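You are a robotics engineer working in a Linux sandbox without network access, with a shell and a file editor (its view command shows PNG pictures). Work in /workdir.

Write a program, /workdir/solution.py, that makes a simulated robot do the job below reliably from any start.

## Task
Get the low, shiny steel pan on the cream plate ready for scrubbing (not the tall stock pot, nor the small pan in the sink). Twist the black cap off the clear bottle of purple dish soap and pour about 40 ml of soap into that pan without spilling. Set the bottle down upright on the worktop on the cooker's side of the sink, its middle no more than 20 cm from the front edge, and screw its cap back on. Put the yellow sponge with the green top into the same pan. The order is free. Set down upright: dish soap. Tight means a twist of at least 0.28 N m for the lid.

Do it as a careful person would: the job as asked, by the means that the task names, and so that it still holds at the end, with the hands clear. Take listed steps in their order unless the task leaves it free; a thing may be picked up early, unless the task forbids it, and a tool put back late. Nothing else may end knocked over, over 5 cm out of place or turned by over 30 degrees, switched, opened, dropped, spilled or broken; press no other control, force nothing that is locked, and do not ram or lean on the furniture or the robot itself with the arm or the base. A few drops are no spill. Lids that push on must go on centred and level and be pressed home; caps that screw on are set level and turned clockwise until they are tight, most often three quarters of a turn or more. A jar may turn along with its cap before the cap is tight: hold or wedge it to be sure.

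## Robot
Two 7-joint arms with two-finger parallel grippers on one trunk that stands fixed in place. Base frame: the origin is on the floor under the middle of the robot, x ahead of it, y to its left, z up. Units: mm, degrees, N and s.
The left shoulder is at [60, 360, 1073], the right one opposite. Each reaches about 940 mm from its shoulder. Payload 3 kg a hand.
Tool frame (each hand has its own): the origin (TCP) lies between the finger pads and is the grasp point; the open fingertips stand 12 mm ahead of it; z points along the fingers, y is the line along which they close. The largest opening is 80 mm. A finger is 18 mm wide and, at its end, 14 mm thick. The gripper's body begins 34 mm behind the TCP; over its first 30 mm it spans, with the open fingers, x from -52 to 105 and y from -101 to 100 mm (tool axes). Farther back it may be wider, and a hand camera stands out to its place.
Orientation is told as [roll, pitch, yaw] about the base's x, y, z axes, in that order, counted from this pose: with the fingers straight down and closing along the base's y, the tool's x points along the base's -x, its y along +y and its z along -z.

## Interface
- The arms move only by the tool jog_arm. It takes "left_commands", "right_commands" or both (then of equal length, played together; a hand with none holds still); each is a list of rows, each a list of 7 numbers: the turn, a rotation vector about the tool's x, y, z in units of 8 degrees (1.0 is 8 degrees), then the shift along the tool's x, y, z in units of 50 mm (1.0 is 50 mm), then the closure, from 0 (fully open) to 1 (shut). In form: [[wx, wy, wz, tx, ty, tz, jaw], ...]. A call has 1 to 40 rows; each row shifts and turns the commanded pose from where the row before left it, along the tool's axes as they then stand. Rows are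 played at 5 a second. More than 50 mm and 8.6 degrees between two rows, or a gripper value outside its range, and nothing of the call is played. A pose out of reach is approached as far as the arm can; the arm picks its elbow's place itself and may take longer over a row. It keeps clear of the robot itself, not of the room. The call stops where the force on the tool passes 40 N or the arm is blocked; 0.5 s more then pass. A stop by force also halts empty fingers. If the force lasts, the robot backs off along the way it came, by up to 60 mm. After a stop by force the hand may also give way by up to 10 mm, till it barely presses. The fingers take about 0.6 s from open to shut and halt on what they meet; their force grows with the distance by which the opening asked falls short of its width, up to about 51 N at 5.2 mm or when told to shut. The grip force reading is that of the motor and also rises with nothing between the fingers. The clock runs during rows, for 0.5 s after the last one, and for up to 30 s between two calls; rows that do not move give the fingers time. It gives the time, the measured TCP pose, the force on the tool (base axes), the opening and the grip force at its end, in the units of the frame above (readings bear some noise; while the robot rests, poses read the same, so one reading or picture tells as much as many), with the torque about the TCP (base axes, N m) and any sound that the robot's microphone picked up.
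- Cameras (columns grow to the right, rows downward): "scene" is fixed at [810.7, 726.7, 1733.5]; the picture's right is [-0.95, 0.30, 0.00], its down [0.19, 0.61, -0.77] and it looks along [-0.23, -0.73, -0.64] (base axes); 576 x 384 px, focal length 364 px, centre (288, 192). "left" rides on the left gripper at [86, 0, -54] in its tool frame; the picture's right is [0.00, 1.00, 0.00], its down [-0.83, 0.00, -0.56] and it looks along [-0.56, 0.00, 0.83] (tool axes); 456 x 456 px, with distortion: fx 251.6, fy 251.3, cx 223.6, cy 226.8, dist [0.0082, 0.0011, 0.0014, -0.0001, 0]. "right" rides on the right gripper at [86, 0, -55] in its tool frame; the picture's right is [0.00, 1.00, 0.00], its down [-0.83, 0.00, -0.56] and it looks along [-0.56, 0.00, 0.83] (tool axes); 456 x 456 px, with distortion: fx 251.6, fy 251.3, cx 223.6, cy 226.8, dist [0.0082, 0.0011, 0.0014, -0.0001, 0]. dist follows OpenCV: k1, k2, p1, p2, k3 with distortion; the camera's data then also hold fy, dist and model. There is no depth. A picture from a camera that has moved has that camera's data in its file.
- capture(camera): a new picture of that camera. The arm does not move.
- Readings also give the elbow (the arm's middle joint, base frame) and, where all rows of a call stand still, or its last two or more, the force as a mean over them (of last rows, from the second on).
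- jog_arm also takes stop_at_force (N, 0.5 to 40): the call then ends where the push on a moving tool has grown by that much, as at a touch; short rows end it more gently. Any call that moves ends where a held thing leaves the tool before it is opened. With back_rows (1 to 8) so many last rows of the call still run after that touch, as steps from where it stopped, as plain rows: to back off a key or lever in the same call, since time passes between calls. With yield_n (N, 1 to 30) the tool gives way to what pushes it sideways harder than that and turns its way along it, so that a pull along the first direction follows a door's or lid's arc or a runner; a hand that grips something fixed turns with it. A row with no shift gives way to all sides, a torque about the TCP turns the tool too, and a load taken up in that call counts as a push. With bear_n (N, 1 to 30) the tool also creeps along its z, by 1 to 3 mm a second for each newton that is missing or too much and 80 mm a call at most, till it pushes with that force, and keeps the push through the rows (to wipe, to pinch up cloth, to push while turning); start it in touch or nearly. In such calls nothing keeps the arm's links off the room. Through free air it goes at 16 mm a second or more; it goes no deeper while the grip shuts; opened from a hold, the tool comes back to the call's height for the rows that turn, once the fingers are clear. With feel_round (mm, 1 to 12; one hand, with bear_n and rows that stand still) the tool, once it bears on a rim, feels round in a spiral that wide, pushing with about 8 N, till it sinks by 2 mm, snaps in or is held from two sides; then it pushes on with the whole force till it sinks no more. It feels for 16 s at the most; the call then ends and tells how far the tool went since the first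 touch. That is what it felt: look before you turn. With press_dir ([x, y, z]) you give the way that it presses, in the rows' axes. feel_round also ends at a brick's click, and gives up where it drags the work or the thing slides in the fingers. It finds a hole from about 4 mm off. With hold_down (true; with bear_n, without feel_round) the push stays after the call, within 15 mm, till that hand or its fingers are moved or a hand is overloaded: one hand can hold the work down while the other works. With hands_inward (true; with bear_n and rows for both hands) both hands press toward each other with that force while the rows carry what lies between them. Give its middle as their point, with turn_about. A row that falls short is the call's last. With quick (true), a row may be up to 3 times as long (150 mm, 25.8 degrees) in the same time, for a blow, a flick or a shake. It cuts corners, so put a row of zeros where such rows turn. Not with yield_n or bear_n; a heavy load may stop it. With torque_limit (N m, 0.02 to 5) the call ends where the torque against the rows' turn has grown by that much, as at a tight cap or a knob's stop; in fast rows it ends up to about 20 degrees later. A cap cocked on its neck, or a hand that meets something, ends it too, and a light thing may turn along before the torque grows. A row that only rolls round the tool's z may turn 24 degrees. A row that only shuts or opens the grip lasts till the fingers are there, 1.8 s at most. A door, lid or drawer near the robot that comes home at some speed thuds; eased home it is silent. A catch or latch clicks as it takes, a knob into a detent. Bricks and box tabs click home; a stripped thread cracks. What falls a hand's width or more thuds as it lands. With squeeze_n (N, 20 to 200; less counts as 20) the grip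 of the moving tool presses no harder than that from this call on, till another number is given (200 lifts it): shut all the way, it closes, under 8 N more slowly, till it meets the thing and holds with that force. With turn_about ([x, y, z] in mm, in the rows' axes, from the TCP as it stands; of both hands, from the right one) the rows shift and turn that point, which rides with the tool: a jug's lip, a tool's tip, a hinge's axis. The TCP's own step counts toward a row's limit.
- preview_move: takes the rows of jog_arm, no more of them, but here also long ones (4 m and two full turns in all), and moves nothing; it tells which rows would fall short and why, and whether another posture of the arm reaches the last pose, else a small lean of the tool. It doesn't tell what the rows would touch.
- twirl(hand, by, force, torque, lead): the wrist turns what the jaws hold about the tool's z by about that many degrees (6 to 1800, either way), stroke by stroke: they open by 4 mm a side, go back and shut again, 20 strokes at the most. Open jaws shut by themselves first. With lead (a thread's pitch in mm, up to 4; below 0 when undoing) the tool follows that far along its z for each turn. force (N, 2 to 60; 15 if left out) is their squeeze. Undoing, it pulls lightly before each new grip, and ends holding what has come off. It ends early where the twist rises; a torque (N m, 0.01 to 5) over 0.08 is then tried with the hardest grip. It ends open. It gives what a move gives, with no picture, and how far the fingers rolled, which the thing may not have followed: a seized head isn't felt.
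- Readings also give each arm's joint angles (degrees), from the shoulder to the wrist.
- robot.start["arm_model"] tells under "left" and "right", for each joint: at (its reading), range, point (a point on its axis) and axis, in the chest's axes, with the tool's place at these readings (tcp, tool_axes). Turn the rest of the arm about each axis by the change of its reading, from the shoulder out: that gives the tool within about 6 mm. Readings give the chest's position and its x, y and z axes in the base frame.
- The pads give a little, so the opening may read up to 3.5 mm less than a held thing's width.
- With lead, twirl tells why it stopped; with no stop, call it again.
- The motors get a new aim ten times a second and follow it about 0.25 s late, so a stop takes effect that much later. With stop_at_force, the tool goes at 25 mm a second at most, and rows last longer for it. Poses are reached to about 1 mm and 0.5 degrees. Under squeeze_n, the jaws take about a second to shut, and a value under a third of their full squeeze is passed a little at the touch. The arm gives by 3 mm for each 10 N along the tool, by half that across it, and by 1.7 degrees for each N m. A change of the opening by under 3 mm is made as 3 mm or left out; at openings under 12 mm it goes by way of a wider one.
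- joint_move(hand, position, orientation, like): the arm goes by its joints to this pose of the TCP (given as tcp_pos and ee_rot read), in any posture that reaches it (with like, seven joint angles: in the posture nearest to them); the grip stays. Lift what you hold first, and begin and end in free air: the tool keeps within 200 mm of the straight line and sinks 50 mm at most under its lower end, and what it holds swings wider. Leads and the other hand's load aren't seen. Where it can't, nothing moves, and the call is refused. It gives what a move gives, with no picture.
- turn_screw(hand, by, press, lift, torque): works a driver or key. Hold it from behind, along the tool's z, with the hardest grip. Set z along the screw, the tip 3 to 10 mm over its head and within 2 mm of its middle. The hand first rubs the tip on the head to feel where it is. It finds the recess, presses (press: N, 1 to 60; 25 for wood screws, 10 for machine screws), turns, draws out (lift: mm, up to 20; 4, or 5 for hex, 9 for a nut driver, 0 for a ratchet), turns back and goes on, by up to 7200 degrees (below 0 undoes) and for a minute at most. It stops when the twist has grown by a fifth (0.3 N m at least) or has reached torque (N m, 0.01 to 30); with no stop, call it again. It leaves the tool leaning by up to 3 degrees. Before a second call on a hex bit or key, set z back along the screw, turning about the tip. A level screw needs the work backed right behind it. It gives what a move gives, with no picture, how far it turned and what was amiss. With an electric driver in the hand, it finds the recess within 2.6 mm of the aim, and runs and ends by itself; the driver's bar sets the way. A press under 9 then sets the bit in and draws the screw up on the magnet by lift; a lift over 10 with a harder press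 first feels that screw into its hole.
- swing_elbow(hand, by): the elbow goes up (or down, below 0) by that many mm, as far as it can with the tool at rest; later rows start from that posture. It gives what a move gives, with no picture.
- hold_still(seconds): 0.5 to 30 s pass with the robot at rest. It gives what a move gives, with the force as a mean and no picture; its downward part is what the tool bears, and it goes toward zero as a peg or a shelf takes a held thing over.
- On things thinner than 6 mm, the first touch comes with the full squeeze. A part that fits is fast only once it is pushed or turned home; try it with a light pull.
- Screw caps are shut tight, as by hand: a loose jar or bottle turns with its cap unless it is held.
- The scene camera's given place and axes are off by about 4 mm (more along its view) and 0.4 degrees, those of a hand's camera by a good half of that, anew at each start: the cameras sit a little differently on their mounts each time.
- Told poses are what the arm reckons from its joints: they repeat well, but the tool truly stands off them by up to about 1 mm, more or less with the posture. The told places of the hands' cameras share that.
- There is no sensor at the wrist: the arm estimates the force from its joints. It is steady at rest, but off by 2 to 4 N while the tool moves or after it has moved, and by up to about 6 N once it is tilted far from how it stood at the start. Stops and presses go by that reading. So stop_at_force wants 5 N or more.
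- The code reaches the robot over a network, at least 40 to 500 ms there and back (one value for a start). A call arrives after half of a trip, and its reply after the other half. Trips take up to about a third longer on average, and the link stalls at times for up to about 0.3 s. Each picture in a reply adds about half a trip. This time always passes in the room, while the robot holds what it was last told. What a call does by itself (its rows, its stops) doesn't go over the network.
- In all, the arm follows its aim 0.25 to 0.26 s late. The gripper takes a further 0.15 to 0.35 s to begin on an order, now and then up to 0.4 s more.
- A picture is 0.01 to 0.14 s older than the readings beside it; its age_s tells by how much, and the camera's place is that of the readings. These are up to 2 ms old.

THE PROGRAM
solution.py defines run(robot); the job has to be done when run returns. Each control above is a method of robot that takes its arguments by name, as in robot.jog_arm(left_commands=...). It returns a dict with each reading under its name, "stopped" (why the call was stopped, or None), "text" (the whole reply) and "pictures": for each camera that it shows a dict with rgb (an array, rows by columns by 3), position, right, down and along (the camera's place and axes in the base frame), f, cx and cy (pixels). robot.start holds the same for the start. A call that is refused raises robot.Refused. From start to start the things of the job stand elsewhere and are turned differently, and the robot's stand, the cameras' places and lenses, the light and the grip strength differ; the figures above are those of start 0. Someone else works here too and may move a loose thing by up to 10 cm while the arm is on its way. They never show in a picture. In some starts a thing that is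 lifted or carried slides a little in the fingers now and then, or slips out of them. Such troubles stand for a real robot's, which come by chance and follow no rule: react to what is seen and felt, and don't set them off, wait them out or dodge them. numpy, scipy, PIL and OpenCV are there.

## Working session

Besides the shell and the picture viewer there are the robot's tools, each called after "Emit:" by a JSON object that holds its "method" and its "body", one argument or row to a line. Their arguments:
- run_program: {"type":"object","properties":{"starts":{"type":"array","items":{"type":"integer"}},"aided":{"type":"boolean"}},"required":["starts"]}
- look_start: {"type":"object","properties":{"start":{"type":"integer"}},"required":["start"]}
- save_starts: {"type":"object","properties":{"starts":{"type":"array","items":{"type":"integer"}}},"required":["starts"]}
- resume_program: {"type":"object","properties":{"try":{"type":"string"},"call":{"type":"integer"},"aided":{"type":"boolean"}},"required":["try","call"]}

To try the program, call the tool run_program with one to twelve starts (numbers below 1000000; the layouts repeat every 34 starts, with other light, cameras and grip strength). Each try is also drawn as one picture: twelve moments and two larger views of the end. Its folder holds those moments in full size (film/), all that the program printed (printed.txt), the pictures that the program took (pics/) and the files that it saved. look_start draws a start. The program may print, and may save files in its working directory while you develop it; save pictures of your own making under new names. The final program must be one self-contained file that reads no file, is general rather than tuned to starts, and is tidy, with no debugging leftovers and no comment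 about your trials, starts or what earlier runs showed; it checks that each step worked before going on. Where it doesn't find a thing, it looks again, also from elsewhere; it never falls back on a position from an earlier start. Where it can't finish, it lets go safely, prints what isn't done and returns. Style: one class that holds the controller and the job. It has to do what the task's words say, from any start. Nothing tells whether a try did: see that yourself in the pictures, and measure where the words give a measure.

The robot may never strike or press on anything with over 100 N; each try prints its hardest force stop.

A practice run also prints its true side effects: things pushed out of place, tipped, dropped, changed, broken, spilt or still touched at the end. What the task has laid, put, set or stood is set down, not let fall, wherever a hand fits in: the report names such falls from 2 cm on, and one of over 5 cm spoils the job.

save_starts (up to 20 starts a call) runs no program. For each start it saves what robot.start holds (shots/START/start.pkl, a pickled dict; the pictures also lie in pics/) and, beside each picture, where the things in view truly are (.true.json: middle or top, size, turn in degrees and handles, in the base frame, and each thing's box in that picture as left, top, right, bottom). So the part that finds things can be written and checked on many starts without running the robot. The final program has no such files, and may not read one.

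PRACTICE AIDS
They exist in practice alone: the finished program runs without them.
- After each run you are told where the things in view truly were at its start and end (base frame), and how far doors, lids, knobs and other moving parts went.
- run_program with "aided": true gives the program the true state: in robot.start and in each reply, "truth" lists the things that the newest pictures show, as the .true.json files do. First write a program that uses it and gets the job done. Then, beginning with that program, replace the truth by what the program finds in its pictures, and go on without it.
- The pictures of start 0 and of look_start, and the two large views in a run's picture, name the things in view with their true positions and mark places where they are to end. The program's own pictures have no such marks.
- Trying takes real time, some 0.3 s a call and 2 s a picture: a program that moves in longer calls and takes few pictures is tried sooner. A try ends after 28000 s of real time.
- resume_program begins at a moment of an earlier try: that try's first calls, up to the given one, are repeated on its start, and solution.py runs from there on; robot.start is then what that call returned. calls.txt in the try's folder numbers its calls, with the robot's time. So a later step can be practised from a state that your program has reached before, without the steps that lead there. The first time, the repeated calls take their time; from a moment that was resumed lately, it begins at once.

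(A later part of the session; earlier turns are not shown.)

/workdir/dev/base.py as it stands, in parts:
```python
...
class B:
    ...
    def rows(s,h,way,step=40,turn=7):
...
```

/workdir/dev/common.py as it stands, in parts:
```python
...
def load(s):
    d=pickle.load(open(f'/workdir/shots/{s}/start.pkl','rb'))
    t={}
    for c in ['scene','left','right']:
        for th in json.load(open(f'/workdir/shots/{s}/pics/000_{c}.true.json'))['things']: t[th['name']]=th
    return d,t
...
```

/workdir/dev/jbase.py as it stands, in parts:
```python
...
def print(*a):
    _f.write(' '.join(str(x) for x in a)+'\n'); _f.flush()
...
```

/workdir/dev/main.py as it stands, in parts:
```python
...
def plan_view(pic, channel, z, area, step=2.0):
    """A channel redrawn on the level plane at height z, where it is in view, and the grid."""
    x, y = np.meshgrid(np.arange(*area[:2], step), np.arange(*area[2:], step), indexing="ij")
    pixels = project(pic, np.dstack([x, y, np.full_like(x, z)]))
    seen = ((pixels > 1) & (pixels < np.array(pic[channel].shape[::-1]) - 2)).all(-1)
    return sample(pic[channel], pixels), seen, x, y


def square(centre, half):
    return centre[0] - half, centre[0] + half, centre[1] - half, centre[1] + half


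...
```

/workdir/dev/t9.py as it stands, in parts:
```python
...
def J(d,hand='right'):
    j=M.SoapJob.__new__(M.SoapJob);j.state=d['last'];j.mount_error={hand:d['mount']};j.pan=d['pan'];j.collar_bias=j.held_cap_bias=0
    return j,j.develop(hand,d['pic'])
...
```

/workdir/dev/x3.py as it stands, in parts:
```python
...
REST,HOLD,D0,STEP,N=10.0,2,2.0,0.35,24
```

```bash
cd /workdir; sed -n 420,810p dev/main.py
```

```text
        self.bottle = self.search("bottle", self.find_soap, pics, "right")
        self.reach("left", (np.array([430.0, 280.0, 1330.0]), hand_axes(0)))

    def look_at_cap(self, foot, yaw):
        """Hover just over the cap; returns the picture and the cap's middle, or None for it."""
        hover, axes = foot + (CAP_MIDDLE + 42) * UP, hand_axes(yaw)
        far = np.linalg.norm((hover - self.pose("right")[0])[:2]) > 40
        self.reach("right", *[(hover + 40 * UP, axes)] * int(far), (hover, axes))
        pic = self.look("right")
        return pic, self.find_cap(pic, foot)

    def sight_bottle(self):
        """Find the capped bottle exactly and leave the right hand over it, across its long axis.

        A first look from aside sees the soap past the label, and so the bottle's yaw.
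        The second look, at another yaw of the hand, also shows how the camera sits."""
        for _ in range(5):
            foot, yaw = self.bottle
            across = CAP_YAW + wrap(yaw - BOTTLE_YAW, 180)
            pic, first = self.look_at_cap(foot, across + (60 if across < CAP_YAW + 10 else -60))
            soap = first is not None and self.find_soap([pic], square(first, 40), 1)
            if soap and np.linalg.norm((soap[0] - first)[:2]) < 20:
                first_axes = self.pose("right")[1]
                second = self.look_at_cap(at_height(first, WORKTOP), CAP_YAW + wrap(soap[1] - BOTTLE_YAW, 180))[1]
                if second is not None and self.calibrate((first_axes, first), (self.pose("right")[1], second), soap[1]):
                    return
            self.shift("right", 90 * UP)
            self.bottle = self.search("bottle", self.find_soap, [self.look("right")], "right")
        raise RuntimeError("the bottle's cap could not be made out")

    def calibrate(self, first, second, yaw):
        """From two views of the cap, fit the bottle's foot and, once, the camera's offset on the hand."""
        if self.calibrated:
            self.bottle = at_height(second[1], WORKTOP), yaw
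            return np.linalg.norm(first[1] - second[1]) < 6
        matrix = np.vstack([np.hstack([np.eye(3, 2), axes]) for axes, _ in (first, second)])
        seen = np.concatenate([cap - (WORKTOP + CAP_MIDDLE) * UP for _, cap in (first, second)])
        fit = np.linalg.lstsq(matrix, seen, rcond=None)[0]
        self.note("mount", fit, matrix @ fit - seen)
        self.calibrated = np.linalg.norm(fit[2:]) < 10
        if self.calibrated:
            self.bottle, self.mount_error["right"] = (at_height(fit, WORKTOP), yaw), fit[2:]
        return self.calibrated

    def place_bottle(self):
        """Carry the bottle by its cap to its spot and turn it for the left hand."""
        for again in range(6):
            self.sight_bottle()
            foot, yaw = self.bottle
            askew = wrap(yaw - BOTTLE_YAW, 180)
            if again and np.linalg.norm(foot - self.spot) < 15 and abs(askew) < 12:
                return
            axes = hand_axes(CAP_YAW + askew)
            self.move("right", (foot + (CAP_MIDDLE + 42) * UP, axes))
            blocked = self.move("right", (foot + CAP_MIDDLE * UP, axes), step=10, stop_at_force=8)
            if not blocked and abs(self.grip("right", 1) - 2 * CAP_RADIUS) < 4:
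                carried = (CAP_MIDDLE + 15) * UP
                if not self.move("right", (foot + carried, axes), (self.spot + carried, hand_axes(CAP_YAW)), step=15):
                    self.move("right", (self.spot + CAP_MIDDLE * UP, hand_axes(CAP_YAW)), step=4, stop_at_force=6)
                place, axes = self.pose("right")
                self.bottle = at_height(place, WORKTOP), np.degrees(np.arctan2(axes[1, 1], axes[0, 1]))
            self.grip("right", 0)
            self.move("right", (at_height(self.pose("right")[0], WORKTOP + CAP_MIDDLE + 42), self.pose("right")[1]))
        raise RuntimeError("the bottle would not stand at its spot")

    def side_pose(self, foot, back=0.0, up=0.0):
        """The left hand's pose at the bottle's waist, or drawn back and up from it."""
        return foot + (GRIP_HEIGHT + up) * UP - (GRIP_SETBACK + back) * heading(BOTTLE_YAW), self.side_axes

    def clasp(self):
        """Slide the open left hand round the bottle and shut it; tells whether it has it."""
        blocked = self.move("left", self.side_pose(self.bottle[0]), step=8, stop_at_force=8)
        self.grip_opening = self.opening("left") if blocked else self.grip("left", 1)
        return abs(self.grip_opening - BOTTLE_WIDTH) < 2.5

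    def hold_bottle(self):
        """Stand the bottle at its spot and take it from the side with the left hand."""
        for _ in range(4):
            self.place_bottle()
            foot = self.bottle[0]
            self.full_level = self.full_level or self.measure_level()
            self.change_posture("left", *self.side_pose(foot, 105, 80), like=[22, 15, 12, 125, 128, 55, -150])
            self.reach("left", self.side_pose(foot, 75, 10), step=25)
            _, cap = self.look_at_cap(foot, CAP_YAW)
            if cap is not None and np.linalg.norm((cap - foot)[:2]) < 4:
                self.move("left", self.side_pose(foot, 25), step=20)
                if self.clasp():
                    return
            self.leave_bottle()
        raise RuntimeError("the left hand could not take the bottle")

    def leave_bottle(self):
        self.grip("left", 0)
        place, axes = self.pose("left")
        back = place - 90 * heading(BOTTLE_YAW) + 10 * UP
        self.reach("left", (back, axes), (back - 30 * heading(BOTTLE_YAW) + 110 * UP, axes), step=25)

    def twirl(self, sense, ending, **options):
        """Turn the cap, clockwise for sense 1, until the reply tells of that ending."""
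        for _ in range(3):
            reply = self.call("twirl", hand="right", by=720 * sense, lead=THREAD_LEAD * sense, **options)
            if ending in (reply["stopped"] or ""):
                return True
        return False

    def unscrew(self):
        """Twist the cap off, and learn how the neck and the cap look when both are where they belong."""
        _, cap = self.look_at_cap(self.bottle[0], CAP_YAW)
        if cap is None:
            raise RuntimeError("the cap is not where the held bottle should have it")
        self.shut_cap_height = self.shut_cap_height or cap[2]
        self.grip("right", 0.3)
        self.move("right", (at_height(cap, WORKTOP + CAP_GRIP), hand_axes(CAP_YAW)), step=10, stop_at_force=8)
        if not self.twirl(-1, "come off", force=45):
            raise RuntimeError("the cap would not come off")
        self.jaw["right"] = 1.0
        foot = at_height((cap + self.pose("right")[0]) / 2, WORKTOP)
        self.bottle, self.collar_bias = (foot, BOTTLE_YAW), 0.0
        self.shift("right", 36 * UP, step=8)
        self.cap_as_taken = self.find_held_cap(self.sight_neck())
        self.bottle, self.collar_bias = (foot, BOTTLE_YAW), self.bottle[0] - foot
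        if not self.has_cap():
            raise RuntimeError("the cap is not in the hand")

    def has_cap(self):
        return self.jaw["right"] == 1 and abs(self.opening("right") - 2 * CAP_RADIUS) < 5

    def sight_neck(self):
        """Look where the open bottle stands; returns the picture."""
        for aside in (0, 15, -15):
            foot = self.bottle[0] + aside * heading(CAP_YAW)
            self.reach("right", (foot + (CAP_GRIP + 45) * UP, hand_axes(CAP_YAW)))
            pic = self.look("right")
            collar = self.find_collar(pic, self.bottle[0])
            if collar is not None:
                self.bottle = collar, BOTTLE_YAW
                return pic
        raise RuntimeError("the bottle's neck could not be made out")

    def cap_slide(self, pic):
        """How far the cap has slid in the fingers since it came off: along x, y and z, and in pitch."""
        if not self.has_cap():
            raise RuntimeError("the cap is no longer in the hand")
        now = None if self.cap_as_taken is None else self.find_held_cap(pic, self.cap_as_taken)
        return np.zeros(4) if now is None else now - self.cap_as_taken

    def seat_cap(self):
        """Lower the cap over the neck until it rests on the thread; from the rim it feels its way in."""
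        for _ in range(4):
            along, _, deep, pitch = slide = self.cap_slide(self.sight_neck())
            axes = hand_axes(CAP_YAW) @ turn([0, 1, 0], -pitch * (abs(pitch) > 3))
            nominal = self.bottle[0] + CAP_GRIP * UP
            shut = nominal - axes @ [along, 0, deep]
            self.move("right", (shut + 40 * UP, axes))
            self.move("right", (shut - 3 * UP, axes), step=3, stop_at_force=6)
            if self.pose("right")[0][2] > shut[2] + 13:
                self.play("right", [[0] * 6] * 2, bear_n=8, feel_round=5)
                self.move("right", (at_height(self.pose("right")[0], shut[2] - 3), axes), step=3, stop_at_force=6)
            self.note("proud", self.pose("right")[0] - shut)
            if self.pose("right")[0][2] < shut[2] + 13:
                if slide.any():
                    self.grip("right", 0.35)
                    self.move("right", (nominal + 4 * UP, hand_axes(CAP_YAW)), step=4, stop_at_force=8)
                return
            self.move("right", (shut + 45 * UP, axes), step=10)
        raise RuntimeError("the cap would not go onto the neck")

    def screw_on(self):
        """Turn the cap tight and see that it is as far down as it was; if not, begin anew."""
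        for retry in range(3):
            if retry:
                self.unscrew()
            self.seat_cap()
            tight = self.twirl(1, "twist", force=30, torque=CAP_TORQUE)
            self.grip("right", 0)
            self.shift("right", 42 * UP, step=15)
            _, cap = self.look_at_cap(self.bottle[0], CAP_YAW)
            self.note("shut", self.shut_cap_height)
            if tight and cap is not None and cap[2] < self.shut_cap_height + 1.8:
                return
        raise RuntimeError("the cap would not go tight")

    def let_go(self):
        """Draw both hands away from the bottle; a cap still in the hand is stood on the worktop."""
        foot = self.bottle[0]
        if np.linalg.norm(self.pose("left")[0] - self.side_pose(foot)[0]) < 100:
            self.leave_bottle()
        if self.has_cap() and self.pose("right")[0][2] > WORKTOP + CAP_GRIP + 25:
            beside, axes = self.spot + [-50, 140, 0], hand_axes(BOTTLE_YAW)
            self.reach("left", (self.spot + [-60, 480, 330], self.side_axes))
            self.reach("right", (foot + 390 * UP, hand_axes(CAP_YAW)), (beside + 390 * UP, axes), (beside + 70 * UP, axes))
            self.move("right", (beside + 15 * UP, axes), step=4, stop_at_force=6)
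        self.grip("right", 0)
        place, axes = self.pose("right")
        self.reach("right", (at_height(place, WORKTOP + 390), axes), (foot + [-100, -170, 430], hand_axes(CAP_YAW)))

    # ---------------------------------------------------------------- pouring

    def right_aside(self):
        return self.spot + [20, -160, CAP_MIDDLE + 50], hand_axes(CAP_YAW + 15)

    def measure_level(self):
        """Bring the right camera down beside the standing bottle and read the soap's depth, if it can."""
        foot = self.bottle[0]
        view, axes = foot + [-25, -150, 118], hand_axes(75, 45)
        self.reach("right", self.right_aside(), (view + [0, -15, 110], axes), (view, axes))
        level = self.find_level(self.look("right"), foot)
        if level is None:
            self.reach("right", (view + [-25, 0, 10], axes))
            level = self.find_level(self.look("right"), foot)
        self.reach("right", (view + [0, -15, 110], axes), self.right_aside())
        return level

    def pour_pose(self, tilt):
        """The left hand's pose that has the mouth over the pan once the bottle lies level."""
        foot = self.pan - (MOUTH - GRIP_HEIGHT - 8) * heading(CAP_YAW) - 15 * heading(BOTTLE_YAW)
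        place, axes = self.side_pose(at_height(foot, WORKTOP), up=np.interp(tilt, [45, 85], [50, 27]))
        return place, turn(heading(BOTTLE_YAW), -tilt) @ axes

    def watch_poses(self):
        """The right hand's way in to where its camera looks down into the pan."""
        watch, axes = self.pan + [-25, -148, 202], hand_axes(65, 55, 150)
        return (watch + [-70, -60, 90], axes), (watch, axes)

    def bottle_slid(self):
        """The oval bottle is narrower wherever else the jaws get to on it."""
        return abs(self.opening("left") - self.grip_opening) > 1.8

    def watch_pan(self):
        """Bring the lifted bottle and the right camera to the pan, as it stands now; returns the picture."""
        for _ in range(3):
            self.reach("left", self.pour_pose(0), step=20)
            self.reach("right", *self.watch_poses())
            pic = self.look("right")
            pan = self.find_pan([pic], square(self.pan, 240))
            if pan is None or np.linalg.norm(pan - self.pan) < 16:
                break
            self.pan = pan
        return pic

    def dip(self, amount, brim, before):
        """Dip the level bottle briefly, deeper each time, until the puddle has grown by that amount."""
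        poured, depth = 0.0, DIP_REST + 0.8
        self.reach("left", *[self.pour_pose(tilt) for tilt in (45, 85, brim - DIP_REST)])
        while poured < amount - 3 and depth < DIP_REST + 3.2 + amount / 14 and not self.bottle_slid():
            roll = np.array([0, 0, depth / 8, 0, 0, 0])
            self.play("left", [-roll] + [0 * roll] * 3 + [roll])
            self.call("hold_still", seconds=1.5)
            earlier, poured = poured, self.puddle_volume(self.look("right")) - before
            self.note("dip", depth - DIP_REST, poured)
            depth += np.clip((amount - poured - 6) / 35, 0.05 if poured > earlier + 2 else 0.25, 0.7)
        return poured

    def pour(self, amount, level):
        """Lift the bottle, pour and stand it at its spot again; returns what the puddle tells."""
        foot = self.bottle[0]
        try:
            self.move("left", self.side_pose(foot, up=44), step=12)
            if self.bottle_slid():
                return 0.0
            before = self.puddle_volume(self.watch_pan())
            if self.bottle_slid():
                return 0.0
            return self.dip(amount, np.interp(level, BRIM_LEVELS, BRIM_TILTS), before)
        finally:
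            if self.pose("left")[1][2, 0] > -0.95:
                self.move("left", self.pour_pose(80))
                self.call("hold_still", seconds=2)
                self.move("left", self.pour_pose(45), self.pour_pose(0))
            if np.linalg.norm(self.pose("right")[0] - self.right_aside()[0]) > 20:
                self.move("right", self.watch_poses()[0], self.right_aside())
            self.move("left", self.side_pose(foot, up=44), step=20)
            self.move("left", self.side_pose(foot, up=-6), step=3, stop_at_force=10)

    def dose(self):
        """Pour by the puddle, check by the level left in the bottle, and make up what is short."""
        poured = 0.0
        for _ in range(8):
            self.reach("right", self.right_aside())
            poured += self.pour(DOSE - poured, (self.full_level or BRIM_LEVELS[-1]) - poured / ML_PER_MM)
            self.grip("left", 0.1)
            self.sight_neck()
            level = self.measure_level()
            if not self.clasp():
                raise RuntimeError("the left hand could not take the bottle again")
            self.note("PUDDLE", poured)
            if self.full_level and level:
                gone = (self.full_level - level) * ML_PER_MM
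                self.note("GONE", gone)
                poured = np.clip(poured, gone - 3, gone + 3)
            self.note("POURED", poured)
            if poured > DOSE - 6:
                print(f"Poured {poured:.0f} ml.")
                return
        raise RuntimeError(f"only {poured:.0f} ml came out")

    # ---------------------------------------------------------------- the sponge

    def sponge_grasp(self):
        """The pose at the end of the sponge that lies away from the bottle."""
        top, yaw = self.sponge
        if heading(yaw) @ (top - self.spot) > 0:
            yaw += 180
        return top - 32 * heading(yaw) - 6 * UP, hand_axes(yaw, 12)

    def pick_sponge(self):
        """Look at the sponge from close by, pinch it lightly and lift it."""
        for _ in range(6):
            place, axes = self.sponge_grasp()
            self.reach("left", (at_height(place, WORKTOP + 170), axes), (place + 66 * UP, axes))
            expected, self.sponge = self.sponge, self.find_sponge([self.look("left")])
            if self.sponge is None:
                self.shift("left", 170 * UP)
                self.sponge = self.search("sponge", self.find_sponge, [self.look("left")], "left")
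            elif np.linalg.norm(self.sponge[0] - expected[0]) < 15:
                place, axes = self.sponge_grasp()
                self.move("left", (place + 40 * UP, axes))
                if not self.move("left", (place, axes), step=10, stop_at_force=8):
                    self.grip("left", 1 - SPONGE_PINCH / 80)
                    if not self.shift("left", 70 * UP, step=15) and self.holds_sponge():
                        return
                    self.move("left", (place, axes), step=10, stop_at_force=8)
                self.grip("left", 0)
                self.move("left", (place + 66 * UP, axes))
        raise RuntimeError("the sponge could not be picked up")

    def holds_sponge(self):
        """Whether the green top shows between and beyond the pads."""
        pic, (place, axes) = self.look("left"), self.pose("left")
        spots = [place + axes @ [x, y, -6] for x in (-15, -5, 5) for y in (-12, 0, 12)]
        self.note("holds", sample(pic["green"], project(pic, spots)))
        return np.mean(sample(pic["green"], project(pic, spots)) > 0.06) > 0.6

    def lower_sponge(self):
        """Lower the sponge into the pan, slanting, since the hand's body is wider than the pan."""
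        outward = self.pan - LEFT_SHOULDER
        yaw = np.degrees(np.arctan2(outward[1], outward[0]))
        lean = np.interp(np.linalg.norm(outward[:2]), [870, 915], [27, 35])
        axes, clear = hand_axes(yaw, lean, 180), PAN_RIM + 90
        before, inside = at_height(self.pan - 250 * heading(yaw), clear), self.pan - 8 * heading(yaw)
        place, held_axes = self.pose("left")
        stopped = self.move("left", (at_height(place, clear), held_axes), (before, hand_axes(yaw, 0, 180)),
                            (at_height(inside, clear), axes))
        if not stopped:
            self.move("left", (at_height(inside, PAN_RIM + 25), axes), step=15)
            self.move("left", (at_height(inside, PAN_RIM - 20), axes), step=3, stop_at_force=6)
            self.look("left")
        self.grip("left", 0.12)
        self.reach("left", (at_height(self.pose("left")[0], clear), axes), (at_height(inside, clear), axes), step=20)
        pic = self.look("left")
        self.reach("left", (before + 120 * UP, axes))
        self.grip("left", 0)
        return self.sponge_in_pan(pic)

    def lay_sponge(self):
        lookout = at_height(self.sponge[0] + [0, 60, 0], WORKTOP + 230)
        self.change_posture("left", lookout, hand_axes(-30), like=[15, 0, 10, 120, 0, 60, 0])
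        for _ in range(3):
            self.pick_sponge()
            if self.lower_sponge():
                return
            self.sponge = self.search("sponge", self.find_sponge, [self.look("left")], "left")
        raise RuntimeError("the sponge did not get into the pan")

    # ---------------------------------------------------------------- the job

    def attempt(self, step, task):
        try:
            step()
        except (RuntimeError, self.robot.Refused) as trouble:
            print(f"Not done: {task} ({trouble}).")
            return False
        return True

    def work(self):
        if not self.attempt(self.survey, "the whole job"):
            return
        if (self.attempt(self.hold_bottle, "placing the bottle and pouring")
                and self.attempt(self.unscrew, "opening the bottle and pouring")):
            self.attempt(self.dose, "pouring the soap")
            self.attempt(self.screw_on, "screwing the cap on")
        if self.attempt(self.let_go, "clearing the hands, and the sponge"):
            self.attempt(self.lay_sponge, "putting the sponge in the pan")


def run(robot):
    SoapJob(robot).work()
```

```bash
cd /workdir; cat dev/ed.py; cat dev/lg.sh dev/sm.sh dev/op.sh; cat dev/t13.py; cat dev/t9.py; cat dev/x3.py; ls runs
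```

```text
class Ed:
    def __init__(s,f='/workdir/dev/main.py'): s.f=f;s.s=open(f).read()
    def rep(s,a,b,new):
        if s.s.count(a)!=1: print('!!! REP',s.s.count(a),a);return
        i=s.s.index(a);j=s.s.index(b,i) if b else len(s.s);s.s=s.s[:i]+new+s.s[j:];s.w()
    def sub(s,a,b):
        if s.s.count(a)!=1: print('!!! SUB',s.s.count(a),a);return
        s.s=s.s.replace(a,b);s.w()
    def w(s): open(s.f,'w').write(s.s)
e=Ed();rep=e.rep;sub=e.sub
#!/bin/sh
cut -c1-${2:-230} /workdir/runs/$1/log.txt | sed 's/ F=\[[^]]*\]//; s/jog_arm //; s/ q=\[[^]]*\]//'
#!/bin/sh
# short summary of the pour and events in each run
for d in /workdir/runs/$1_start*; do echo "== $(basename $d)"
grep -E "dip [0-9]|PUDDLE|GONE|level \[|proud|HEARD|left the|slip" $d/log.txt | sed 's/ F=\[[^]]*\]//; s/jog_arm //; s/ q=\[[^]]*\]//; s/^ *//; s/level \[\(.*\)\] .*/L[\1]/; s/dip \([0-9.]*\)0* /\1:/' | cut -c1-220 | tr '\n' ' ' | tr -s ' '; echo; done
#!/bin/sh
# lines where a held opening changes
python - "$1" <<'P'
import re,sys
last={}
for l in open(f'/workdir/runs/{sys.argv[1]}/log.txt'):
    m=re.match(r'\[(\d+)\] (\w+) (\w+) ([lr]) t=(\S+) p=(\[.*?\]) r=(\[.*?\]) F=(\[.*?\]) o=(\S+) q=\[.*?\](.*)',l)
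    if m:
        h=m[4];o=float(m[9])
        if h in last and .15<abs(o-last[h][0])<12 and o<65 or 'left the' in m[10] or 'HEARD' in m[10]: print(m[1],m[2],h,last[h][1],'->',m[5],m[6],m[7],last[h][0],'->',o,m[10][:150])
        last[h]=o,m[5]
    elif 'truth dish' in l and float(l.split()[-1])>1 and float(l.split()[-1])<30: print(l.strip())
P
from t9 import *
import re,sys
M.SoapJob.note=lambda s,*a:0
def rounds(r):
    k=None;dry=None;out=[];last=None
    for l in open(f'../runs/{r}/log.txt'):
        m=re.match(r'\[\d+\] (\w+) capture right #(\d+)',l)
        if m and m[1]=='watch_pan' and dry is None: dry=int(m[2])
        if m and m[1]=='dip': last=int(m[2])
        if 'GONE' in l and last: out.append((dry,last,float(l.split()[1])));last=None
    return out
def pic(r,k):
    d=pickle.load(open(glob.glob(f'../runs/{r}/c{k:03d}*.pkl')[0],'rb'));return J(d)
if __name__=='__main__':
  res=[];ims=[]
  for r in sorted(x.split('/')[-1] for g in sys.argv[1:] for x in glob.glob(f'../runs/{g}_*')):
    for dry,last,V in rounds(r):
        j,p0=pic(r,dry);_,p=pic(r,last);pan=j.find_pan([p0],M.square(j.pan,240))
        if pan is None: pan=j.pan;print('no pan',r)
        A=M.square(pan,100);g=lambda p,c:M.plan_view(p,c,M.PAN_FLOOR+2,A,1.)[0]
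        pu,seen,x,y=M.plan_view(p,'purple',M.PAN_FLOOR+2,A,1.);rad=np.hypot(x-pan[0],y-pan[1])
        d0=np.median(g(p0,'purple')[rad<70]);core=np.percentile(pu[rad<65],95)
        li=g(p,'light');l0=np.median(li[(pu>d0+.6*(core-d0))&(rad<70)]) if core>d0+.15 else 0
        def area(w):
            n,lab=cv2.connectedComponents(np.uint8(w&(rad<82)))
            if n<2: return 0,w
            c=np.bincount(lab.ravel())[1:];return c.max()*2.3/1000,lab==c.argmax()+1
        a1,w1=area(pu>d0+max(.18,.58*(core-d0)))
        a2,w2=area(pu>d0+.07)
        a3,w3=area((pu>d0+max(.18,.58*(core-d0)))|((pu>d0+.04)&(li>l0+.45)))
        res.append((V,r,a1,a2,a3,(x-pan[0])[w1].mean(),(y-pan[1])[w1].mean(),*(pan-j.pan)[:2]))
        ims.append((V,np.uint8(np.dstack([w1,w2,w3]))*255))
  for t in sorted(res): print(f'{t[0]:5.1f} {t[1]:12s}',' '.join(f'{v:6.1f}' for v in t[2:]))
import glob,pickle,cv2,numpy as np
import main as M
def J(d,hand='right'):
    j=M.SoapJob.__new__(M.SoapJob);j.state=d['last'];j.mount_error={hand:d['mount']};j.pan=d['pan'];j.collar_bias=j.held_cap_bias=0
    return j,j.develop(hand,d['pic'])
if __name__=='__main__':
    ims=[]
    for r in ['010_start1','013_start34','013_start6','013_start7','013_start9']:
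        fs=sorted(glob.glob(f'../runs/{r}/c*look_at_cap.pkl'))[:4]
        col=[]
        for f in (fs[0],fs[2],fs[3]):
            d=pickle.load(open(f,'rb'));j,p=J(d)
            a=cv2.resize(p['rgb'][85:195,145:305,::-1],None,fx=2,fy=2,interpolation=cv2.INTER_CUBIC)
            col.append(a)
        ims.append(np.vstack(col))
    cv2.imwrite('m1.png',np.hstack(ims))
def run(robot):
    j=Dev(robot);j.pan=np.array([845,-13,918.]);j.jaw={'left':1.,'right':1.}
    def vol():
        r=j.call('capture',camera='right');return round(float(j.puddle_volume(j.develop('right',r['pictures']['right']))),1)
    if REST!=5.5: j.play('left',[[0,0,-(5.5-REST)/8,0,0,0]])
    out=[];d=D0
    for i in range(N):
        roll=np.array([0,0,(REST+d)/8,0,0,0])
        j.play('left',[-roll]+[0*roll]*HOLD+[roll])
        j.call('hold_still',seconds=1.2);a=vol();out.append(f'{d:.2f}:{a}')
        d+=STEP
        if a>33: break
    print(REST,HOLD,' '.join(out))
REST,HOLD,D0,STEP,N=10.0,2,2.0,0.35,24
003_start34
004_start34
005_start34
006_start34
007_start102
007_start136
007_start170
007_start68
008_start1
008_start2
008_start3
008_start34
008_start4
008_start5
009_start1
009_start14
009_start2
009_start3
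009_start34
009_start4
009_start5
009_start8
010_start1
011_start1
012_start1
013_start34
013_start6
013_start7
013_start9
014_start10
014_start11
014_start12
014_start6
014_start7
014_start9
015_start13
015_start15
015_start16
015_start17
015_start18
015_start19
015_start20
015_start21
016_start20
017_start20
018_start20
```

```bash
cd /workdir; for r in 016 017 018; do cat runs/${r}_start20/printed.txt | cut -c1-600; done; cd dev; ./sm.sh 015 | cut -c1-700; python t13.py 014 015 2>&1 | tail -30
```

```text
2.0 1 1.00:0.9 1.30:3.0 1.60:3.1 1.90:3.5 2.20:3.6 2.50:3.6 2.80:3.7 3.10:3.7 3.40:3.6 3.70:25.5 4.00:25.5 4.30:25.5 4.60:25.3 4.90:33.0 5.20:33.0 5.50:33.0 5.80:32.8 6.10:40.4
10.0 3 1.00:0.1 1.30:0.5 1.60:1.3 1.90:2.3 2.20:4.0 2.50:5.3 2.80:5.5 3.10:11.9 3.40:11.9 3.70:17.1 4.00:19.9 4.30:24.8 4.60:29.2 4.90:33.2
10.0 2 2.00:0.0 2.35:0.0 2.70:0.0 3.05:0.2 3.40:1.4 3.75:2.2 4.10:2.8 4.45:5.4 4.80:7.8 5.15:11.1 5.50:14.6 5.85:15.0 6.20:15.2 6.55:24.6 6.90:24.7 7.25:30.8 7.60:33.9
== 015_start13
L[ 4.05 -3.16 56.22] 0.80:0.42 1.50:2.40 2.20:6.58 2.90:7.83 3.60:17.59 4.07:24.30 4.35:29.74 4.47:32.77 4.52:35.51 4.57:35.55 4.82:39.09 L[ 3.17 -2.81 41.42] PUDDLE 39.09 GONE 67.02 proud [-0.57 0.43 2.94] 
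== 015_start15
L[-0.76 -1.57 50.26] 0.80:0.00 1.50:1.21 2.20:2.62 2.90:4.77 3.60:13.91 4.17:17.90 4.63:24.22 4.91:31.79 4.98:35.31 5.03:39.49 L[-1.21 -1.64 39.26] PUDDLE 39.49 GONE 49.81 proud [-0.16 -0.2 3.8 ] [103] pick_sponge l t=248.3 p=[495.8, 292.2, 927.4] r=[0.0, -12.1, -64.8] o=42.0 !! stopped in row 1 (left hand): the held thing left the tool; the commanded pose is now the measured one 
== 015_start16
L[ 4.73 -4.01 59.11] L[-1.56 -3.57 58.81] PUDDLE 0.00 GONE 1.36 0.80:0.00 1.50:0.00 2.20:0.24 2.90:2.83 3.60:4.43 4.30:13.30 4.89:20.32 5.28:26.22 5.50:30.29 5.61:34.09 5.66:36.44 5.71:38.65 L[-1.75 -3.34 45.17] PUDDLE 38.65 GONE 63.14 proud [-0.14 -1.94 3.4 ] 
== 015_start17
L[-1.01 -0.14 45.22] 0.80:1.90 1.50:4.07 2.20:5.32 2.90:15.19 3.44:26.26 3.66:32.33 3.71:32.32 3.96:38.62 L[-2.28 -0.67 34.94] PUDDLE 38.62 GONE 46.56 proud [ 0.53 -0.62 2.4 ] 
== 015_start18
L[-0.69 -0.9 46.83] 0.80:1.26 1.50:4.56 2.20:6.97 2.90:16.33 3.40:25.39 3.65:31.54 3.72:35.48 3.77:35.39 4.02:35.26 4.27:41.63 L[-0.98 -1.83 35.22] PUDDLE 41.63 GONE 52.55 proud [-0.23 -0.46 2.92] [105] pick_sponge l t=242.2 p=[563.4, 168.9, 925.6] r=[0.0, -12.1, -115.6] o=41.7 !! stopped in row 1 (left hand): the held thing left the tool; the commanded pose is now the measured one 
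== 015_start19
L[-0.61 -3.31 41.38] L[-0.39 -3.02 41.28] PUDDLE 0.00 GONE 0.45 0.80:0.99 1.50:3.89 2.20:4.70 2.90:13.84 3.48:23.08 3.79:28.95 3.93:28.86 4.18:36.67 4.23:36.68 4.48:36.45 4.73:36.24 4.98:39.69 L[-0.52 -2.91 28.56] PUDDLE 39.69 GONE 58.07 proud [-0.06 0.02 3.5 ] 
== 015_start20
L[-1.04 -1.61 47.9 ] 0.80:0.98 1.50:3.46 2.20:9.79 2.89:10.09 3.58:24.01 3.86:30.38 3.96:34.69 4.01:38.33 L[-1.27 -2.15 38.36] PUDDLE 38.33 GONE 43.23 proud [ 0.66 -0.17 2.64] 
== 015_start21
L[-1.23 -1.12 43.78] 0.80:0.03 1.50:2.42 2.20:4.27 2.90:5.14 3.60:17.88 4.06:25.91 4.29:25.93 4.54:25.71 4.79:36.97 4.84:36.97 5.09:42.26 L[-1.93 -1.82 32.33] PUDDLE 42.26 GONE 51.86 proud [-1.47 -1.35 3.2 ] 
 -0.1 014_start11     0.0    0.5    0.8  -85.6   69.8    4.0    2.0
  2.2 014_start12     2.5    3.7    2.5    3.2   -1.2    2.0    4.0
 29.8 014_start9     32.4   38.8   32.4    1.8    0.1    0.0    6.0
 30.1 014_start7     30.6   37.1   30.6    2.9    6.0    2.0    2.0
 30.9 014_start12    30.1   35.9   30.1    4.0    5.6    2.0    4.0
 31.1 014_start10    30.7   36.7   30.7   -6.9    3.5   10.0    6.0
 33.0 014_start6     33.6   39.5   33.6   -2.2    2.4    8.0    6.0
 33.7 014_start11    33.1   39.6   33.1    1.2    7.8    4.0    2.0
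 43.2 015_start20    39.0   45.9   39.2    0.7   10.0    4.0    4.0
 44.6 014_start7     37.7   45.1   37.7   -2.0    5.3    2.0    2.0
 46.6 015_start17    37.3   44.0   37.3    1.8   12.8    2.0   -2.0
 48.6 014_start9     37.3   43.6   37.3   -0.3   -0.0    0.0    6.0
 49.8 015_start15    40.1   46.9   40.2    0.9    8.6    4.0    2.0
 51.9 015_start21    42.3   48.0   42.3   -2.6    7.4    4.0    2.0
 52.5 015_start18    39.1   45.7   39.1    0.7   10.9   -2.0   -4.0
 58.1 015_start19    41.4   47.5   41.4   -1.2    5.6    4.0    6.0
 59.9 014_start12    41.9   46.2   41.9   -1.4    6.6    2.0    4.0
 63.1 015_start16    37.1   44.4   37.1    2.5   13.7    4.0   -4.0
 67.0 015_start13    37.8   44.5   37.8    0.6   13.7    6.0   -4.0
```

```bash
cd /workdir/dev; for s in 15 18 17 16; do echo == $s; ./lg.sh 015_start$s 200 | sed -n '/lay_sponge/,$p' | cut -c1-220; done
```

```text
== 15
[98] lay_sponge joint_move l t=241.0 p=[509.1, 317.1, 1130.5] r=[0.1, 0.2, -30.0] o=80.0  
[99] pick_sponge l t=243.3 p=[495.2, 286.6, 991.7] r=[-0.1, -12.1, -64.9] o=80.0  
[100] pick_sponge capture left #24
          truth dish soap bottle [537.0, -185.0, 1051.0] -71.00 0
          truth lid [537.0, -185.0, 1190.0] -155.00 0
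       sponge [(14.870998077392578, (508.6949157714844, 262.45074462890625), 115.11483573913574)]
[101] pick_sponge l t=244.6 p=[495.2, 291.2, 965.4] r=[-0.1, -12.1, -64.8] o=80.0  
[102] pick_sponge l t=246.9 p=[495.8, 292.0, 927.0] r=[0.0, -12.1, -64.8] o=80.0  
[103] pick_sponge l t=248.3 p=[495.8, 292.2, 927.4] r=[0.0, -12.1, -64.8] o=42.0 !! stopped in row 1 (left hand): the held thing left the to
          truth sponge [511.0, 260.0, 916.0] None None
[104] pick_sponge l t=250.1 p=[495.6, 292.3, 997.5] r=[0.0, -12.1, -64.8] o=41.8  
[105] holds_sponge capture left #25
          truth sponge [511.0, 259.0, 984.0] None None
       holds [0.13 0.14 0.11 0.12 0.16 0.13 0.14 0.15 0.13]
[106] lower_sponge l t=257.0 p=[782.5, 37.2, 1091.4] r=[-0.1, 26.8, 155.7] o=41.8  
[107] lower_sponge l t=258.7 p=[783.3, 37.0, 1025.7] r=[0.0, 27.1, 155.8] o=41.8  
[108] lower_sponge l t=262.4 p=[782.5, 36.8, 981.0] r=[0.0, 27.0, 156.3] o=41.8  
[109] lower_sponge capture left #26
          truth sponge [763.0, 45.0, 951.0] None None
[110] lower_sponge l t=263.9 p=[782.5, 36.7, 981.1] r=[0.0, 27.0, 156.3] o=70.8  
[111] lower_sponge l t=266.0 p=[782.8, 38.2, 1091.2] r=[0.0, 27.1, 155.8] o=70.8  
[112] lower_sponge capture left #27
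          truth sponge [775.0, 39.0, 930.0] None None
[113] lower_sponge l t=268.8 p=[560.6, 136.1, 1210.9] r=[0.3, 27.3, 156.0] o=70.8  
[114] lower_sponge l t=270.2 p=[561.1, 135.9, 1210.9] r=[0.3, 27.1, 156.0] o=79.8  
       in pan 5328 0
== 18
[100] lay_sponge joint_move l t=233.9 p=[547.0, 200.7, 1130.0] r=[0.2, -0.2, -30.0] o=80.1  
[101] pick_sponge l t=237.5 p=[560.4, 168.8, 992.2] r=[-0.1, -12.2, -116.6] o=80.1  
[102] pick_sponge capture left #24
          truth dish soap bottle [587.0, -131.0, 1051.0] -72.00 0
          truth lid [587.0, -131.0, 1190.0] -153.00 0
       sponge [(24.89307159423828, (549.0521240234375, 139.25076293945312), 64.23066711425781)]
[103] pick_sponge l t=238.7 p=[563.2, 167.5, 966.4] r=[0.0, -12.1, -115.6] o=80.1  
[104] pick_sponge l t=241.0 p=[563.2, 168.5, 925.5] r=[0.0, -12.1, -115.6] o=80.1  
[105] pick_sponge l t=242.2 p=[563.4, 168.9, 925.6] r=[0.0, -12.1, -115.6] o=41.7 !! stopped in row 1 (left hand): the held thing left
          truth sponge [548.0, 138.0, 916.0] None None
[106] pick_sponge l t=243.8 p=[563.9, 169.5, 995.4] r=[0.0, -12.0, -115.6] o=41.4  
[107] holds_sponge capture left #25
          truth sponge [548.0, 138.0, 984.0] None None
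       holds [0.11 0.11 0.1  0.09 0.13 0.09 0.14 0.13 0.13]
[108] lower_sponge l t=249.2 p=[837.7, 93.0, 1091.7] r=[0.0, 26.9, 160.7] o=41.4  
[109] lower_sponge l t=250.8 p=[838.9, 91.7, 1025.5] r=[0.1, 27.1, 161.3] o=41.4  
[110] lower_sponge l t=254.4 p=[838.3, 92.4, 981.4] r=[0.1, 27.0, 161.3] o=41.4  
[111] lower_sponge capture left #26
          truth sponge [819.0, 100.0, 952.0] None None
[112] lower_sponge l t=255.9 p=[838.3, 92.4, 981.6] r=[0.1, 27.0, 161.3] o=70.5  
[113] lower_sponge l t=258.0 p=[838.2, 92.5, 1090.7] r=[0.0, 27.1, 160.8] o=70.5  
[114] lower_sponge capture left #27
          truth sponge [833.0, 95.0, 931.0] None None
[115] lower_sponge l t=261.2 p=[610.9, 169.6, 1211.2] r=[-0.1, 27.1, 161.2] o=70.5  
[116] lower_sponge l t=263.2 p=[610.2, 170.7, 1210.8] r=[-0.1, 27.1, 161.2] o=80.1  
       in pan 5438 0
== 17
[92] lay_sponge joint_move l t=222.9 p=[581.0, 242.6, 1130.1] r=[0.1, -0.1, -29.9] o=80.0  
[93] pick_sponge l t=227.5 p=[610.6, 194.8, 992.2] r=[0.2, -12.3, -156.9] o=80.0  
[94] pick_sponge capture left #22
          truth dish soap bottle [628.0, -234.0, 1051.0] -76.00 0
          truth lid [628.0, -234.0, 1190.0] -159.00 0
       sponge [(25.258355102539063, (590.3092651367188, 180.80413818359375), 23.962486267089844)]
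[95] pick_sponge l t=228.6 p=[619.3, 193.5, 966.7] r=[-0.3, -11.9, -155.9] o=80.0  
[96] pick_sponge l t=230.8 p=[619.6, 193.6, 925.5] r=[0.1, -12.0, -155.9] o=80.0  
[97] pick_sponge l t=232.0 p=[620.2, 193.8, 926.0] r=[0.1, -12.0, -155.9] o=42.9  
[98] pick_sponge l t=233.6 p=[620.2, 193.7, 995.2] r=[0.1, -12.0, -155.9] o=42.9  
[99] holds_sponge capture left #23
          truth sponge [587.0, 181.0, 983.0] None None
       holds [0.09 0.13 0.12 0.12 0.1  0.08 0.16 0.12 0.13]
[100] lower_sponge l t=238.6 p=[871.3, -4.5, 1090.9] r=[-0.2, 32.8, 155.7] o=42.9  
[101] lower_sponge l t=240.3 p=[882.8, -8.8, 1026.5] r=[0.1, 34.0, 155.9] o=42.9  
[102] lower_sponge l t=244.2 p=[882.6, -8.9, 983.5] r=[-0.6, 33.9, 155.5] o=42.9  
[103] lower_sponge capture left #24
          truth sponge [867.0, 0.0, 953.0] None None
[104] lower_sponge l t=246.1 p=[882.4, -8.7, 983.2] r=[-0.8, 33.8, 155.4] o=71.0  
[105] lower_sponge l t=247.8 p=[880.8, -6.9, 1060.9] r=[0.8, 34.2, 156.2] o=71.0  
== 16
[153] lay_sponge joint_move l t=335.5 p=[545.7, 356.2, 1130.0] r=[-0.1, 0.0, -30.0] o=80.1  
[154] pick_sponge l t=339.2 p=[560.1, 323.7, 992.4] r=[0.2, -12.0, -116.7] o=80.1  
[155] pick_sponge capture left #35
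          truth dish soap bottle [585.0, -236.0, 1051.0] -78.00 0
          truth lid [585.0, -236.0, 1190.0] -176.00 0
       sponge [(21.505736083984374, (546.2000732421875, 289.3999938964844), 63.43495178222656)]
[156] pick_sponge l t=340.5 p=[561.0, 318.5, 966.2] r=[-0.4, -11.8, -116.5] o=80.1  
[157] pick_sponge l t=342.8 p=[560.2, 317.7, 925.6] r=[0.3, -12.0, -116.7] o=80.1  
[158] pick_sponge l t=344.3 p=[560.5, 317.8, 926.3] r=[0.3, -12.0, -116.7] o=42.9  
[159] pick_sponge l t=346.0 p=[561.0, 318.0, 995.1] r=[0.2, -11.9, -116.7] o=42.9  
[160] holds_sponge capture left #36
          truth sponge [547.0, 288.0, 983.0] None None
       holds [0.09 0.09 0.11 0.11 0.12 0.09 0.12 0.13 0.14]
[161] lower_sponge l t=351.6 p=[834.0, -5.9, 1091.6] r=[0.2, 26.8, 155.3] o=42.9  
[162] lower_sponge l t=353.4 p=[832.9, -5.5, 1026.7] r=[0.0, 27.4, 154.3] o=42.9  
[163] lower_sponge l t=357.3 p=[832.6, -6.8, 980.9] r=[0.3, 26.9, 154.9] o=42.9  
[164] lower_sponge capture left #37
          truth sponge [817.0, 0.0, 953.0] None None
[165] lower_sponge l t=358.9 p=[832.5, -7.0, 981.1] r=[-0.2, 26.6, 154.7] o=70.0  
[166] lower_sponge l t=361.0 p=[832.3, -6.3, 1090.8] r=[0.3, 27.1, 154.5] o=70.0  
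[167] lower_sponge capture left #38
          truth sponge [831.0, -7.0, 931.0] None None
[168] lower_sponge l t=364.4 p=[614.3, 95.7, 1209.9] r=[-0.3, 27.3, 154.7] o=70.0  
[169] lower_sponge l t=366.3 p=[613.3, 96.2, 1210.3] r=[-0.3, 27.3, 154.7] o=79.9  
       in pan 5325 0
```

```bash
cd /workdir/dev
for d in ../runs/01[345]_*; do echo "$(basename $d) | $(grep -m1 'truth dish' $d/log.txt | tr -s ' ' | cut -c24-60) | $(grep -m1 ' soap \[' $d/log.txt | tr -s ' ') | $(grep -m1 'sponge \[(' $d/log.txt | sed 's/\([0-9]\.[0-9]\)[0-9]*/\1/g' | tr -s ' '| cut -c1-45) | $(grep 'sponge \[(' $d/log.txt | sed -n 2p | sed 's/\([0-9]\.[0-9]\)[0-9]*/\1/g' | tr -s ' ')"; done
cat > t14.py <<'E'
from t9 import *
import sys,re
from scipy.ndimage import maximum_filter
def votes(j,pic,area):
    dx, dy = np.meshgrid(*[np.arange(-120.0, 121, 2)] * 2, indexing="ij")
    radius = np.hypot(dx, dy) + 1e-6
    rim = np.exp(-(radius - M.PAN_RADIUS) ** 2 / 8) - 0.6 * np.exp(-(radius - M.PAN_RADIUS - 10) ** 2 / 8)
    rim /= np.maximum(rim, 0).sum()
    light, seen, x, y = M.plan_view(pic, "light", M.PAN_RIM, area)
    slopes = np.gradient(light);weight = seen / (np.hypot(*slopes) + 0.06);v=0
    for slope, outward in zip(slopes, (dx / radius, dy / radius)):
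        v = v + cv2.filter2D(slope * weight, -1, rim * outward, borderType=cv2.BORDER_CONSTANT)
    return v,x,y
for r in sorted(x for g in sys.argv[1:] for x in glob.glob(f'../runs/{g}_*')):
    out=[]
    for kind,hand in(('watch_pan','right'),('dip','right'),('lower_sponge','left')):
        fs=sorted(glob.glob(f'{r}/c*{kind}.pkl'));rows=[]
        for f in fs:
            d=pickle.load(open(f,'rb'));j,p=J(d,hand)
            v,x,y=votes(j,p,M.square(j.pan,260));far=np.hypot(x-j.pan[0],y-j.pan[1])
            b=np.unravel_index(np.where(far<16,v,-1).argmax(),v.shape)
            far=np.hypot(x-x[b],y-y[b])
            rows.append((v[b],v[(far>20)&(far<120)].max(),x[b]-j.pan[0],y[b]-j.pan[1]))
        if rows:
            a=np.array(rows);out.append(f'{kind[:5]} {a[:,0].min():.2f}-{a[:,0].max():.2f} other {a[:,1].max():.2f} d({a[-1,2]:.0f},{a[-1,3]:.0f})')
    print(r.split('/')[-1],' | '.join(out))
E
python t14.py 014 015
```

```text
013_start34 |  [580.0, -180.0, 1051.0] -90.00 0 |  soap [ 576.75 -178.19 91.05 56.99] 0.49 |  sponge [(8.0, (501.2, 159.8), 71.5), (11.9,  |  sponge [(13.8, (503.6, 161.0), 70.5)]
013_start6 |  [630.0, -180.0, 1051.0] -90.00 0 |  soap [ 624.73 -179.67 89.76 47.96] 0.41 |  sponge [(9.6, (551.1, 182.0), 131.6), (14.5, | 
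013_start7 |  [680.0, -130.0, 1051.0] -90.00 0 |  soap [ 679.43 -129.69 93.49 43.47] 0.57 |  sponge [(8.0, (593.2, 77.1), 103.3), (15.1,  | 
013_start9 |  [680.0, -130.0, 1051.0] -90.00 0 |  soap [ 680.6 -134.21 93.08 41.95] 0.63 |  sponge [(11.3, (587.1, 111.4), 72.8), (15.7, |  sponge [(25.7, (587.3, 115.2), 72.6)]
014_start10 |  [580.0, -130.0, 1051.0] -90.00 0 |  soap [ 574.68 -129.16 90.18 45.42] 0.53 |  sponge [(10.5, (490.0, 184.7), 53.1), (16.5, |  sponge [(14.2, (496.6, 190.5), 53.1)]
014_start11 |  [626.0, -149.0, 1051.0] 86.00 0 |  soap [ 622.89 -147.64 86.74 50.62] 0.61 |  sponge [(8.5, (536.8, 221.4), 50.1), (12.0,  |  sponge [(12.6, (542.8, 227.6), 50.1)]
014_start12 |  [630.0, -130.0, 1051.0] -90.00 0 |  soap [ 631.3 -134.38 89.37 49.39] 0.47 |  sponge [(9.7, (540.3, 218.0), 38.1), (56.9,  |  sponge [(28.5, (541.9, 217.5), 38.6)]
014_start6 |  [630.0, -180.0, 1051.0] -90.00 0 |  soap [ 624.91 -179.71 89.69 47.59] 0.41 |  sponge [(10.2, (551.4, 182.0), 130.9), (14.4 |  sponge [(19.1, (546.6, 189.3), 131.6)]
014_start7 |  [680.0, -130.0, 1051.0] -90.00 0 |  soap [ 679.44 -129.69 93.47 43.46] 0.57 |  sponge [(8.0, (593.2, 77.1), 103.3), (15.1,  |  sponge [(17.4, (597.3, 77.6), 103.2)]
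014_start9 |  [680.0, -130.0, 1051.0] -90.00 0 |  soap [ 680.67 -134.22 92.99 41.54] 0.63 |  sponge [(11.3, (587.1, 111.4), 72.8), (15.7, |  sponge [(26.7, (587.1, 115.3), 72.6)]
015_start13 |  [580.0, -180.0, 1051.0] -90.00 0 |  soap [ 581.26 -176.26 101.08 43.7 ] 0.57 |  sponge [(13.6, (504.1, 294.3), 148.2)] |  sponge [(12.6, (504.8, 294.4), 147.9)]
015_start15 |  [580.0, -180.0, 1051.0] -90.00 0 |  soap [ 580.33 -181.5 92.67 47.26] 0.53 |  sponge [(13.2, (508.9, 257.6), 115.2), (50.4 |  sponge [(14.8, (508.6, 262.4), 115.1)]
015_start16 |  [630.0, -230.0, 1051.0] -90.00 0 |  soap [ 632.59 -227.04 90.5 52.98] 0.44 |  sponge [(10.7, (545.7, 295.6), 63.4)] |  sponge [(21.5, (546.2, 289.3), 63.4)]
015_start17 |  [664.0, -257.0, 1051.0] 0.00 0 |  soap [ 661.88 -258.41 -4.38 48.38] 0.47 |  sponge [(5.5, (581.3, 182.1), 23.1), (8.2, ( |  sponge [(25.2, (590.3, 180.8), 23.9)]
015_start18 |  [630.0, -130.0, 1051.0] -90.00 0 |  soap [ 632.88 -128.81 91.45 46.64] 0.53 |  sponge [(11.8, (547.2, 140.4), 63.4), (20.8, |  sponge [(24.8, (549.0, 139.2), 64.2)]
015_start19 |  [580.0, -130.0, 1051.0] -90.00 0 |  soap [ 579.65 -132.04 91.42 36.85] 0.47 |  sponge [(10.0, (498.4, 173.3), 172.8), (11.3 |  sponge [(7.7, (495.3, 173.7), 173.6), (37.7, (1063.8, -236.2), 51.3)]
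015_start20 |  [622.0, -272.0, 1051.0] 78.00 0 |  soap [ 622.68 -273.98 79.8 46.41] 0.61 |  sponge [(10.1, (534.8, 180.1), 81.0), (14.0, |  sponge [(22.0, (534.7, 185.3), 80.5)]
015_start21 |  [630.0, -130.0, 1051.0] -90.00 0 |  soap [ 630.47 -131.23 91.62 41.76] 0.57 |  sponge [(11.6, (548.5, 44.3), 53.1), (13.4,  |  sponge [(7.9, (553.1, 45.5), 52.1)]
014_start10 watch 0.32-0.32 other 0.25 d(10,6) | dip 0.23-0.29 other 0.28 d(8,4) | lower 0.05-0.56 other 0.19 d(8,4)
014_start11 watch 0.32-0.35 other 0.30 d(4,2) | dip 0.25-0.29 other 0.35 d(4,2) | lower 0.05-0.60 other 0.19 d(8,2)
014_start12 watch 0.29-0.31 other 0.26 d(4,6) | dip 0.22-0.27 other 0.29 d(2,4) | lower 0.04-0.34 other 0.20 d(4,10)
014_start6 watch 0.29-0.29 other 0.28 d(8,6) | dip 0.24-0.28 other 0.29 d(8,4) | lower 0.05-0.41 other 0.18 d(10,2)
014_start7 watch 0.36-0.36 other 0.26 d(0,0) | dip 0.22-0.27 other 0.28 d(0,0) | lower 0.04-0.50 other 0.20 d(4,2)
014_start9 watch 0.31-0.33 other 0.29 d(-2,6) | dip 0.21-0.25 other 0.32 d(-2,6) | lower 0.04-0.27 other 0.18 d(0,10)
015_start13 watch 0.35-0.35 other 0.23 d(6,-4) | dip 0.26-0.30 other 0.27 d(6,-6) | lower 0.04-0.44 other 0.17 d(8,-2)
015_start15 watch 0.33-0.33 other 0.26 d(4,2) | dip 0.25-0.28 other 0.30 d(4,2) | lower 0.03-0.60 other 0.19 d(8,4)
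015_start16 watch 0.35-0.35 other 0.27 d(4,-4) | dip 0.26-0.29 other 0.28 d(4,-4) | lower 0.03-0.58 other 0.16 d(2,-2)
015_start17 watch 0.43-0.43 other 0.21 d(2,-2) | dip 0.28-0.31 other 0.25 d(0,-2) | lower 0.07-0.07 other 0.09 d(4,0)
015_start18 watch 0.35-0.35 other 0.24 d(-2,-4) | dip 0.27-0.32 other 0.23 d(0,-4) | lower 0.03-0.46 other 0.16 d(-2,0)
015_start19 watch 0.33-0.33 other 0.28 d(4,6) | dip 0.23-0.28 other 0.25 d(4,4) | lower 0.04-0.63 other 0.17 d(4,6)
015_start20 watch 0.28-0.28 other 0.27 d(4,4) | dip 0.23-0.26 other 0.31 d(4,4) | lower 0.02-0.44 other 0.17 d(4,4)
015_start21 watch 0.34-0.34 other 0.25 d(4,2) | dip 0.27-0.30 other 0.24 d(2,0) | lower 0.03-0.61 other 0.18 d(6,0)
```

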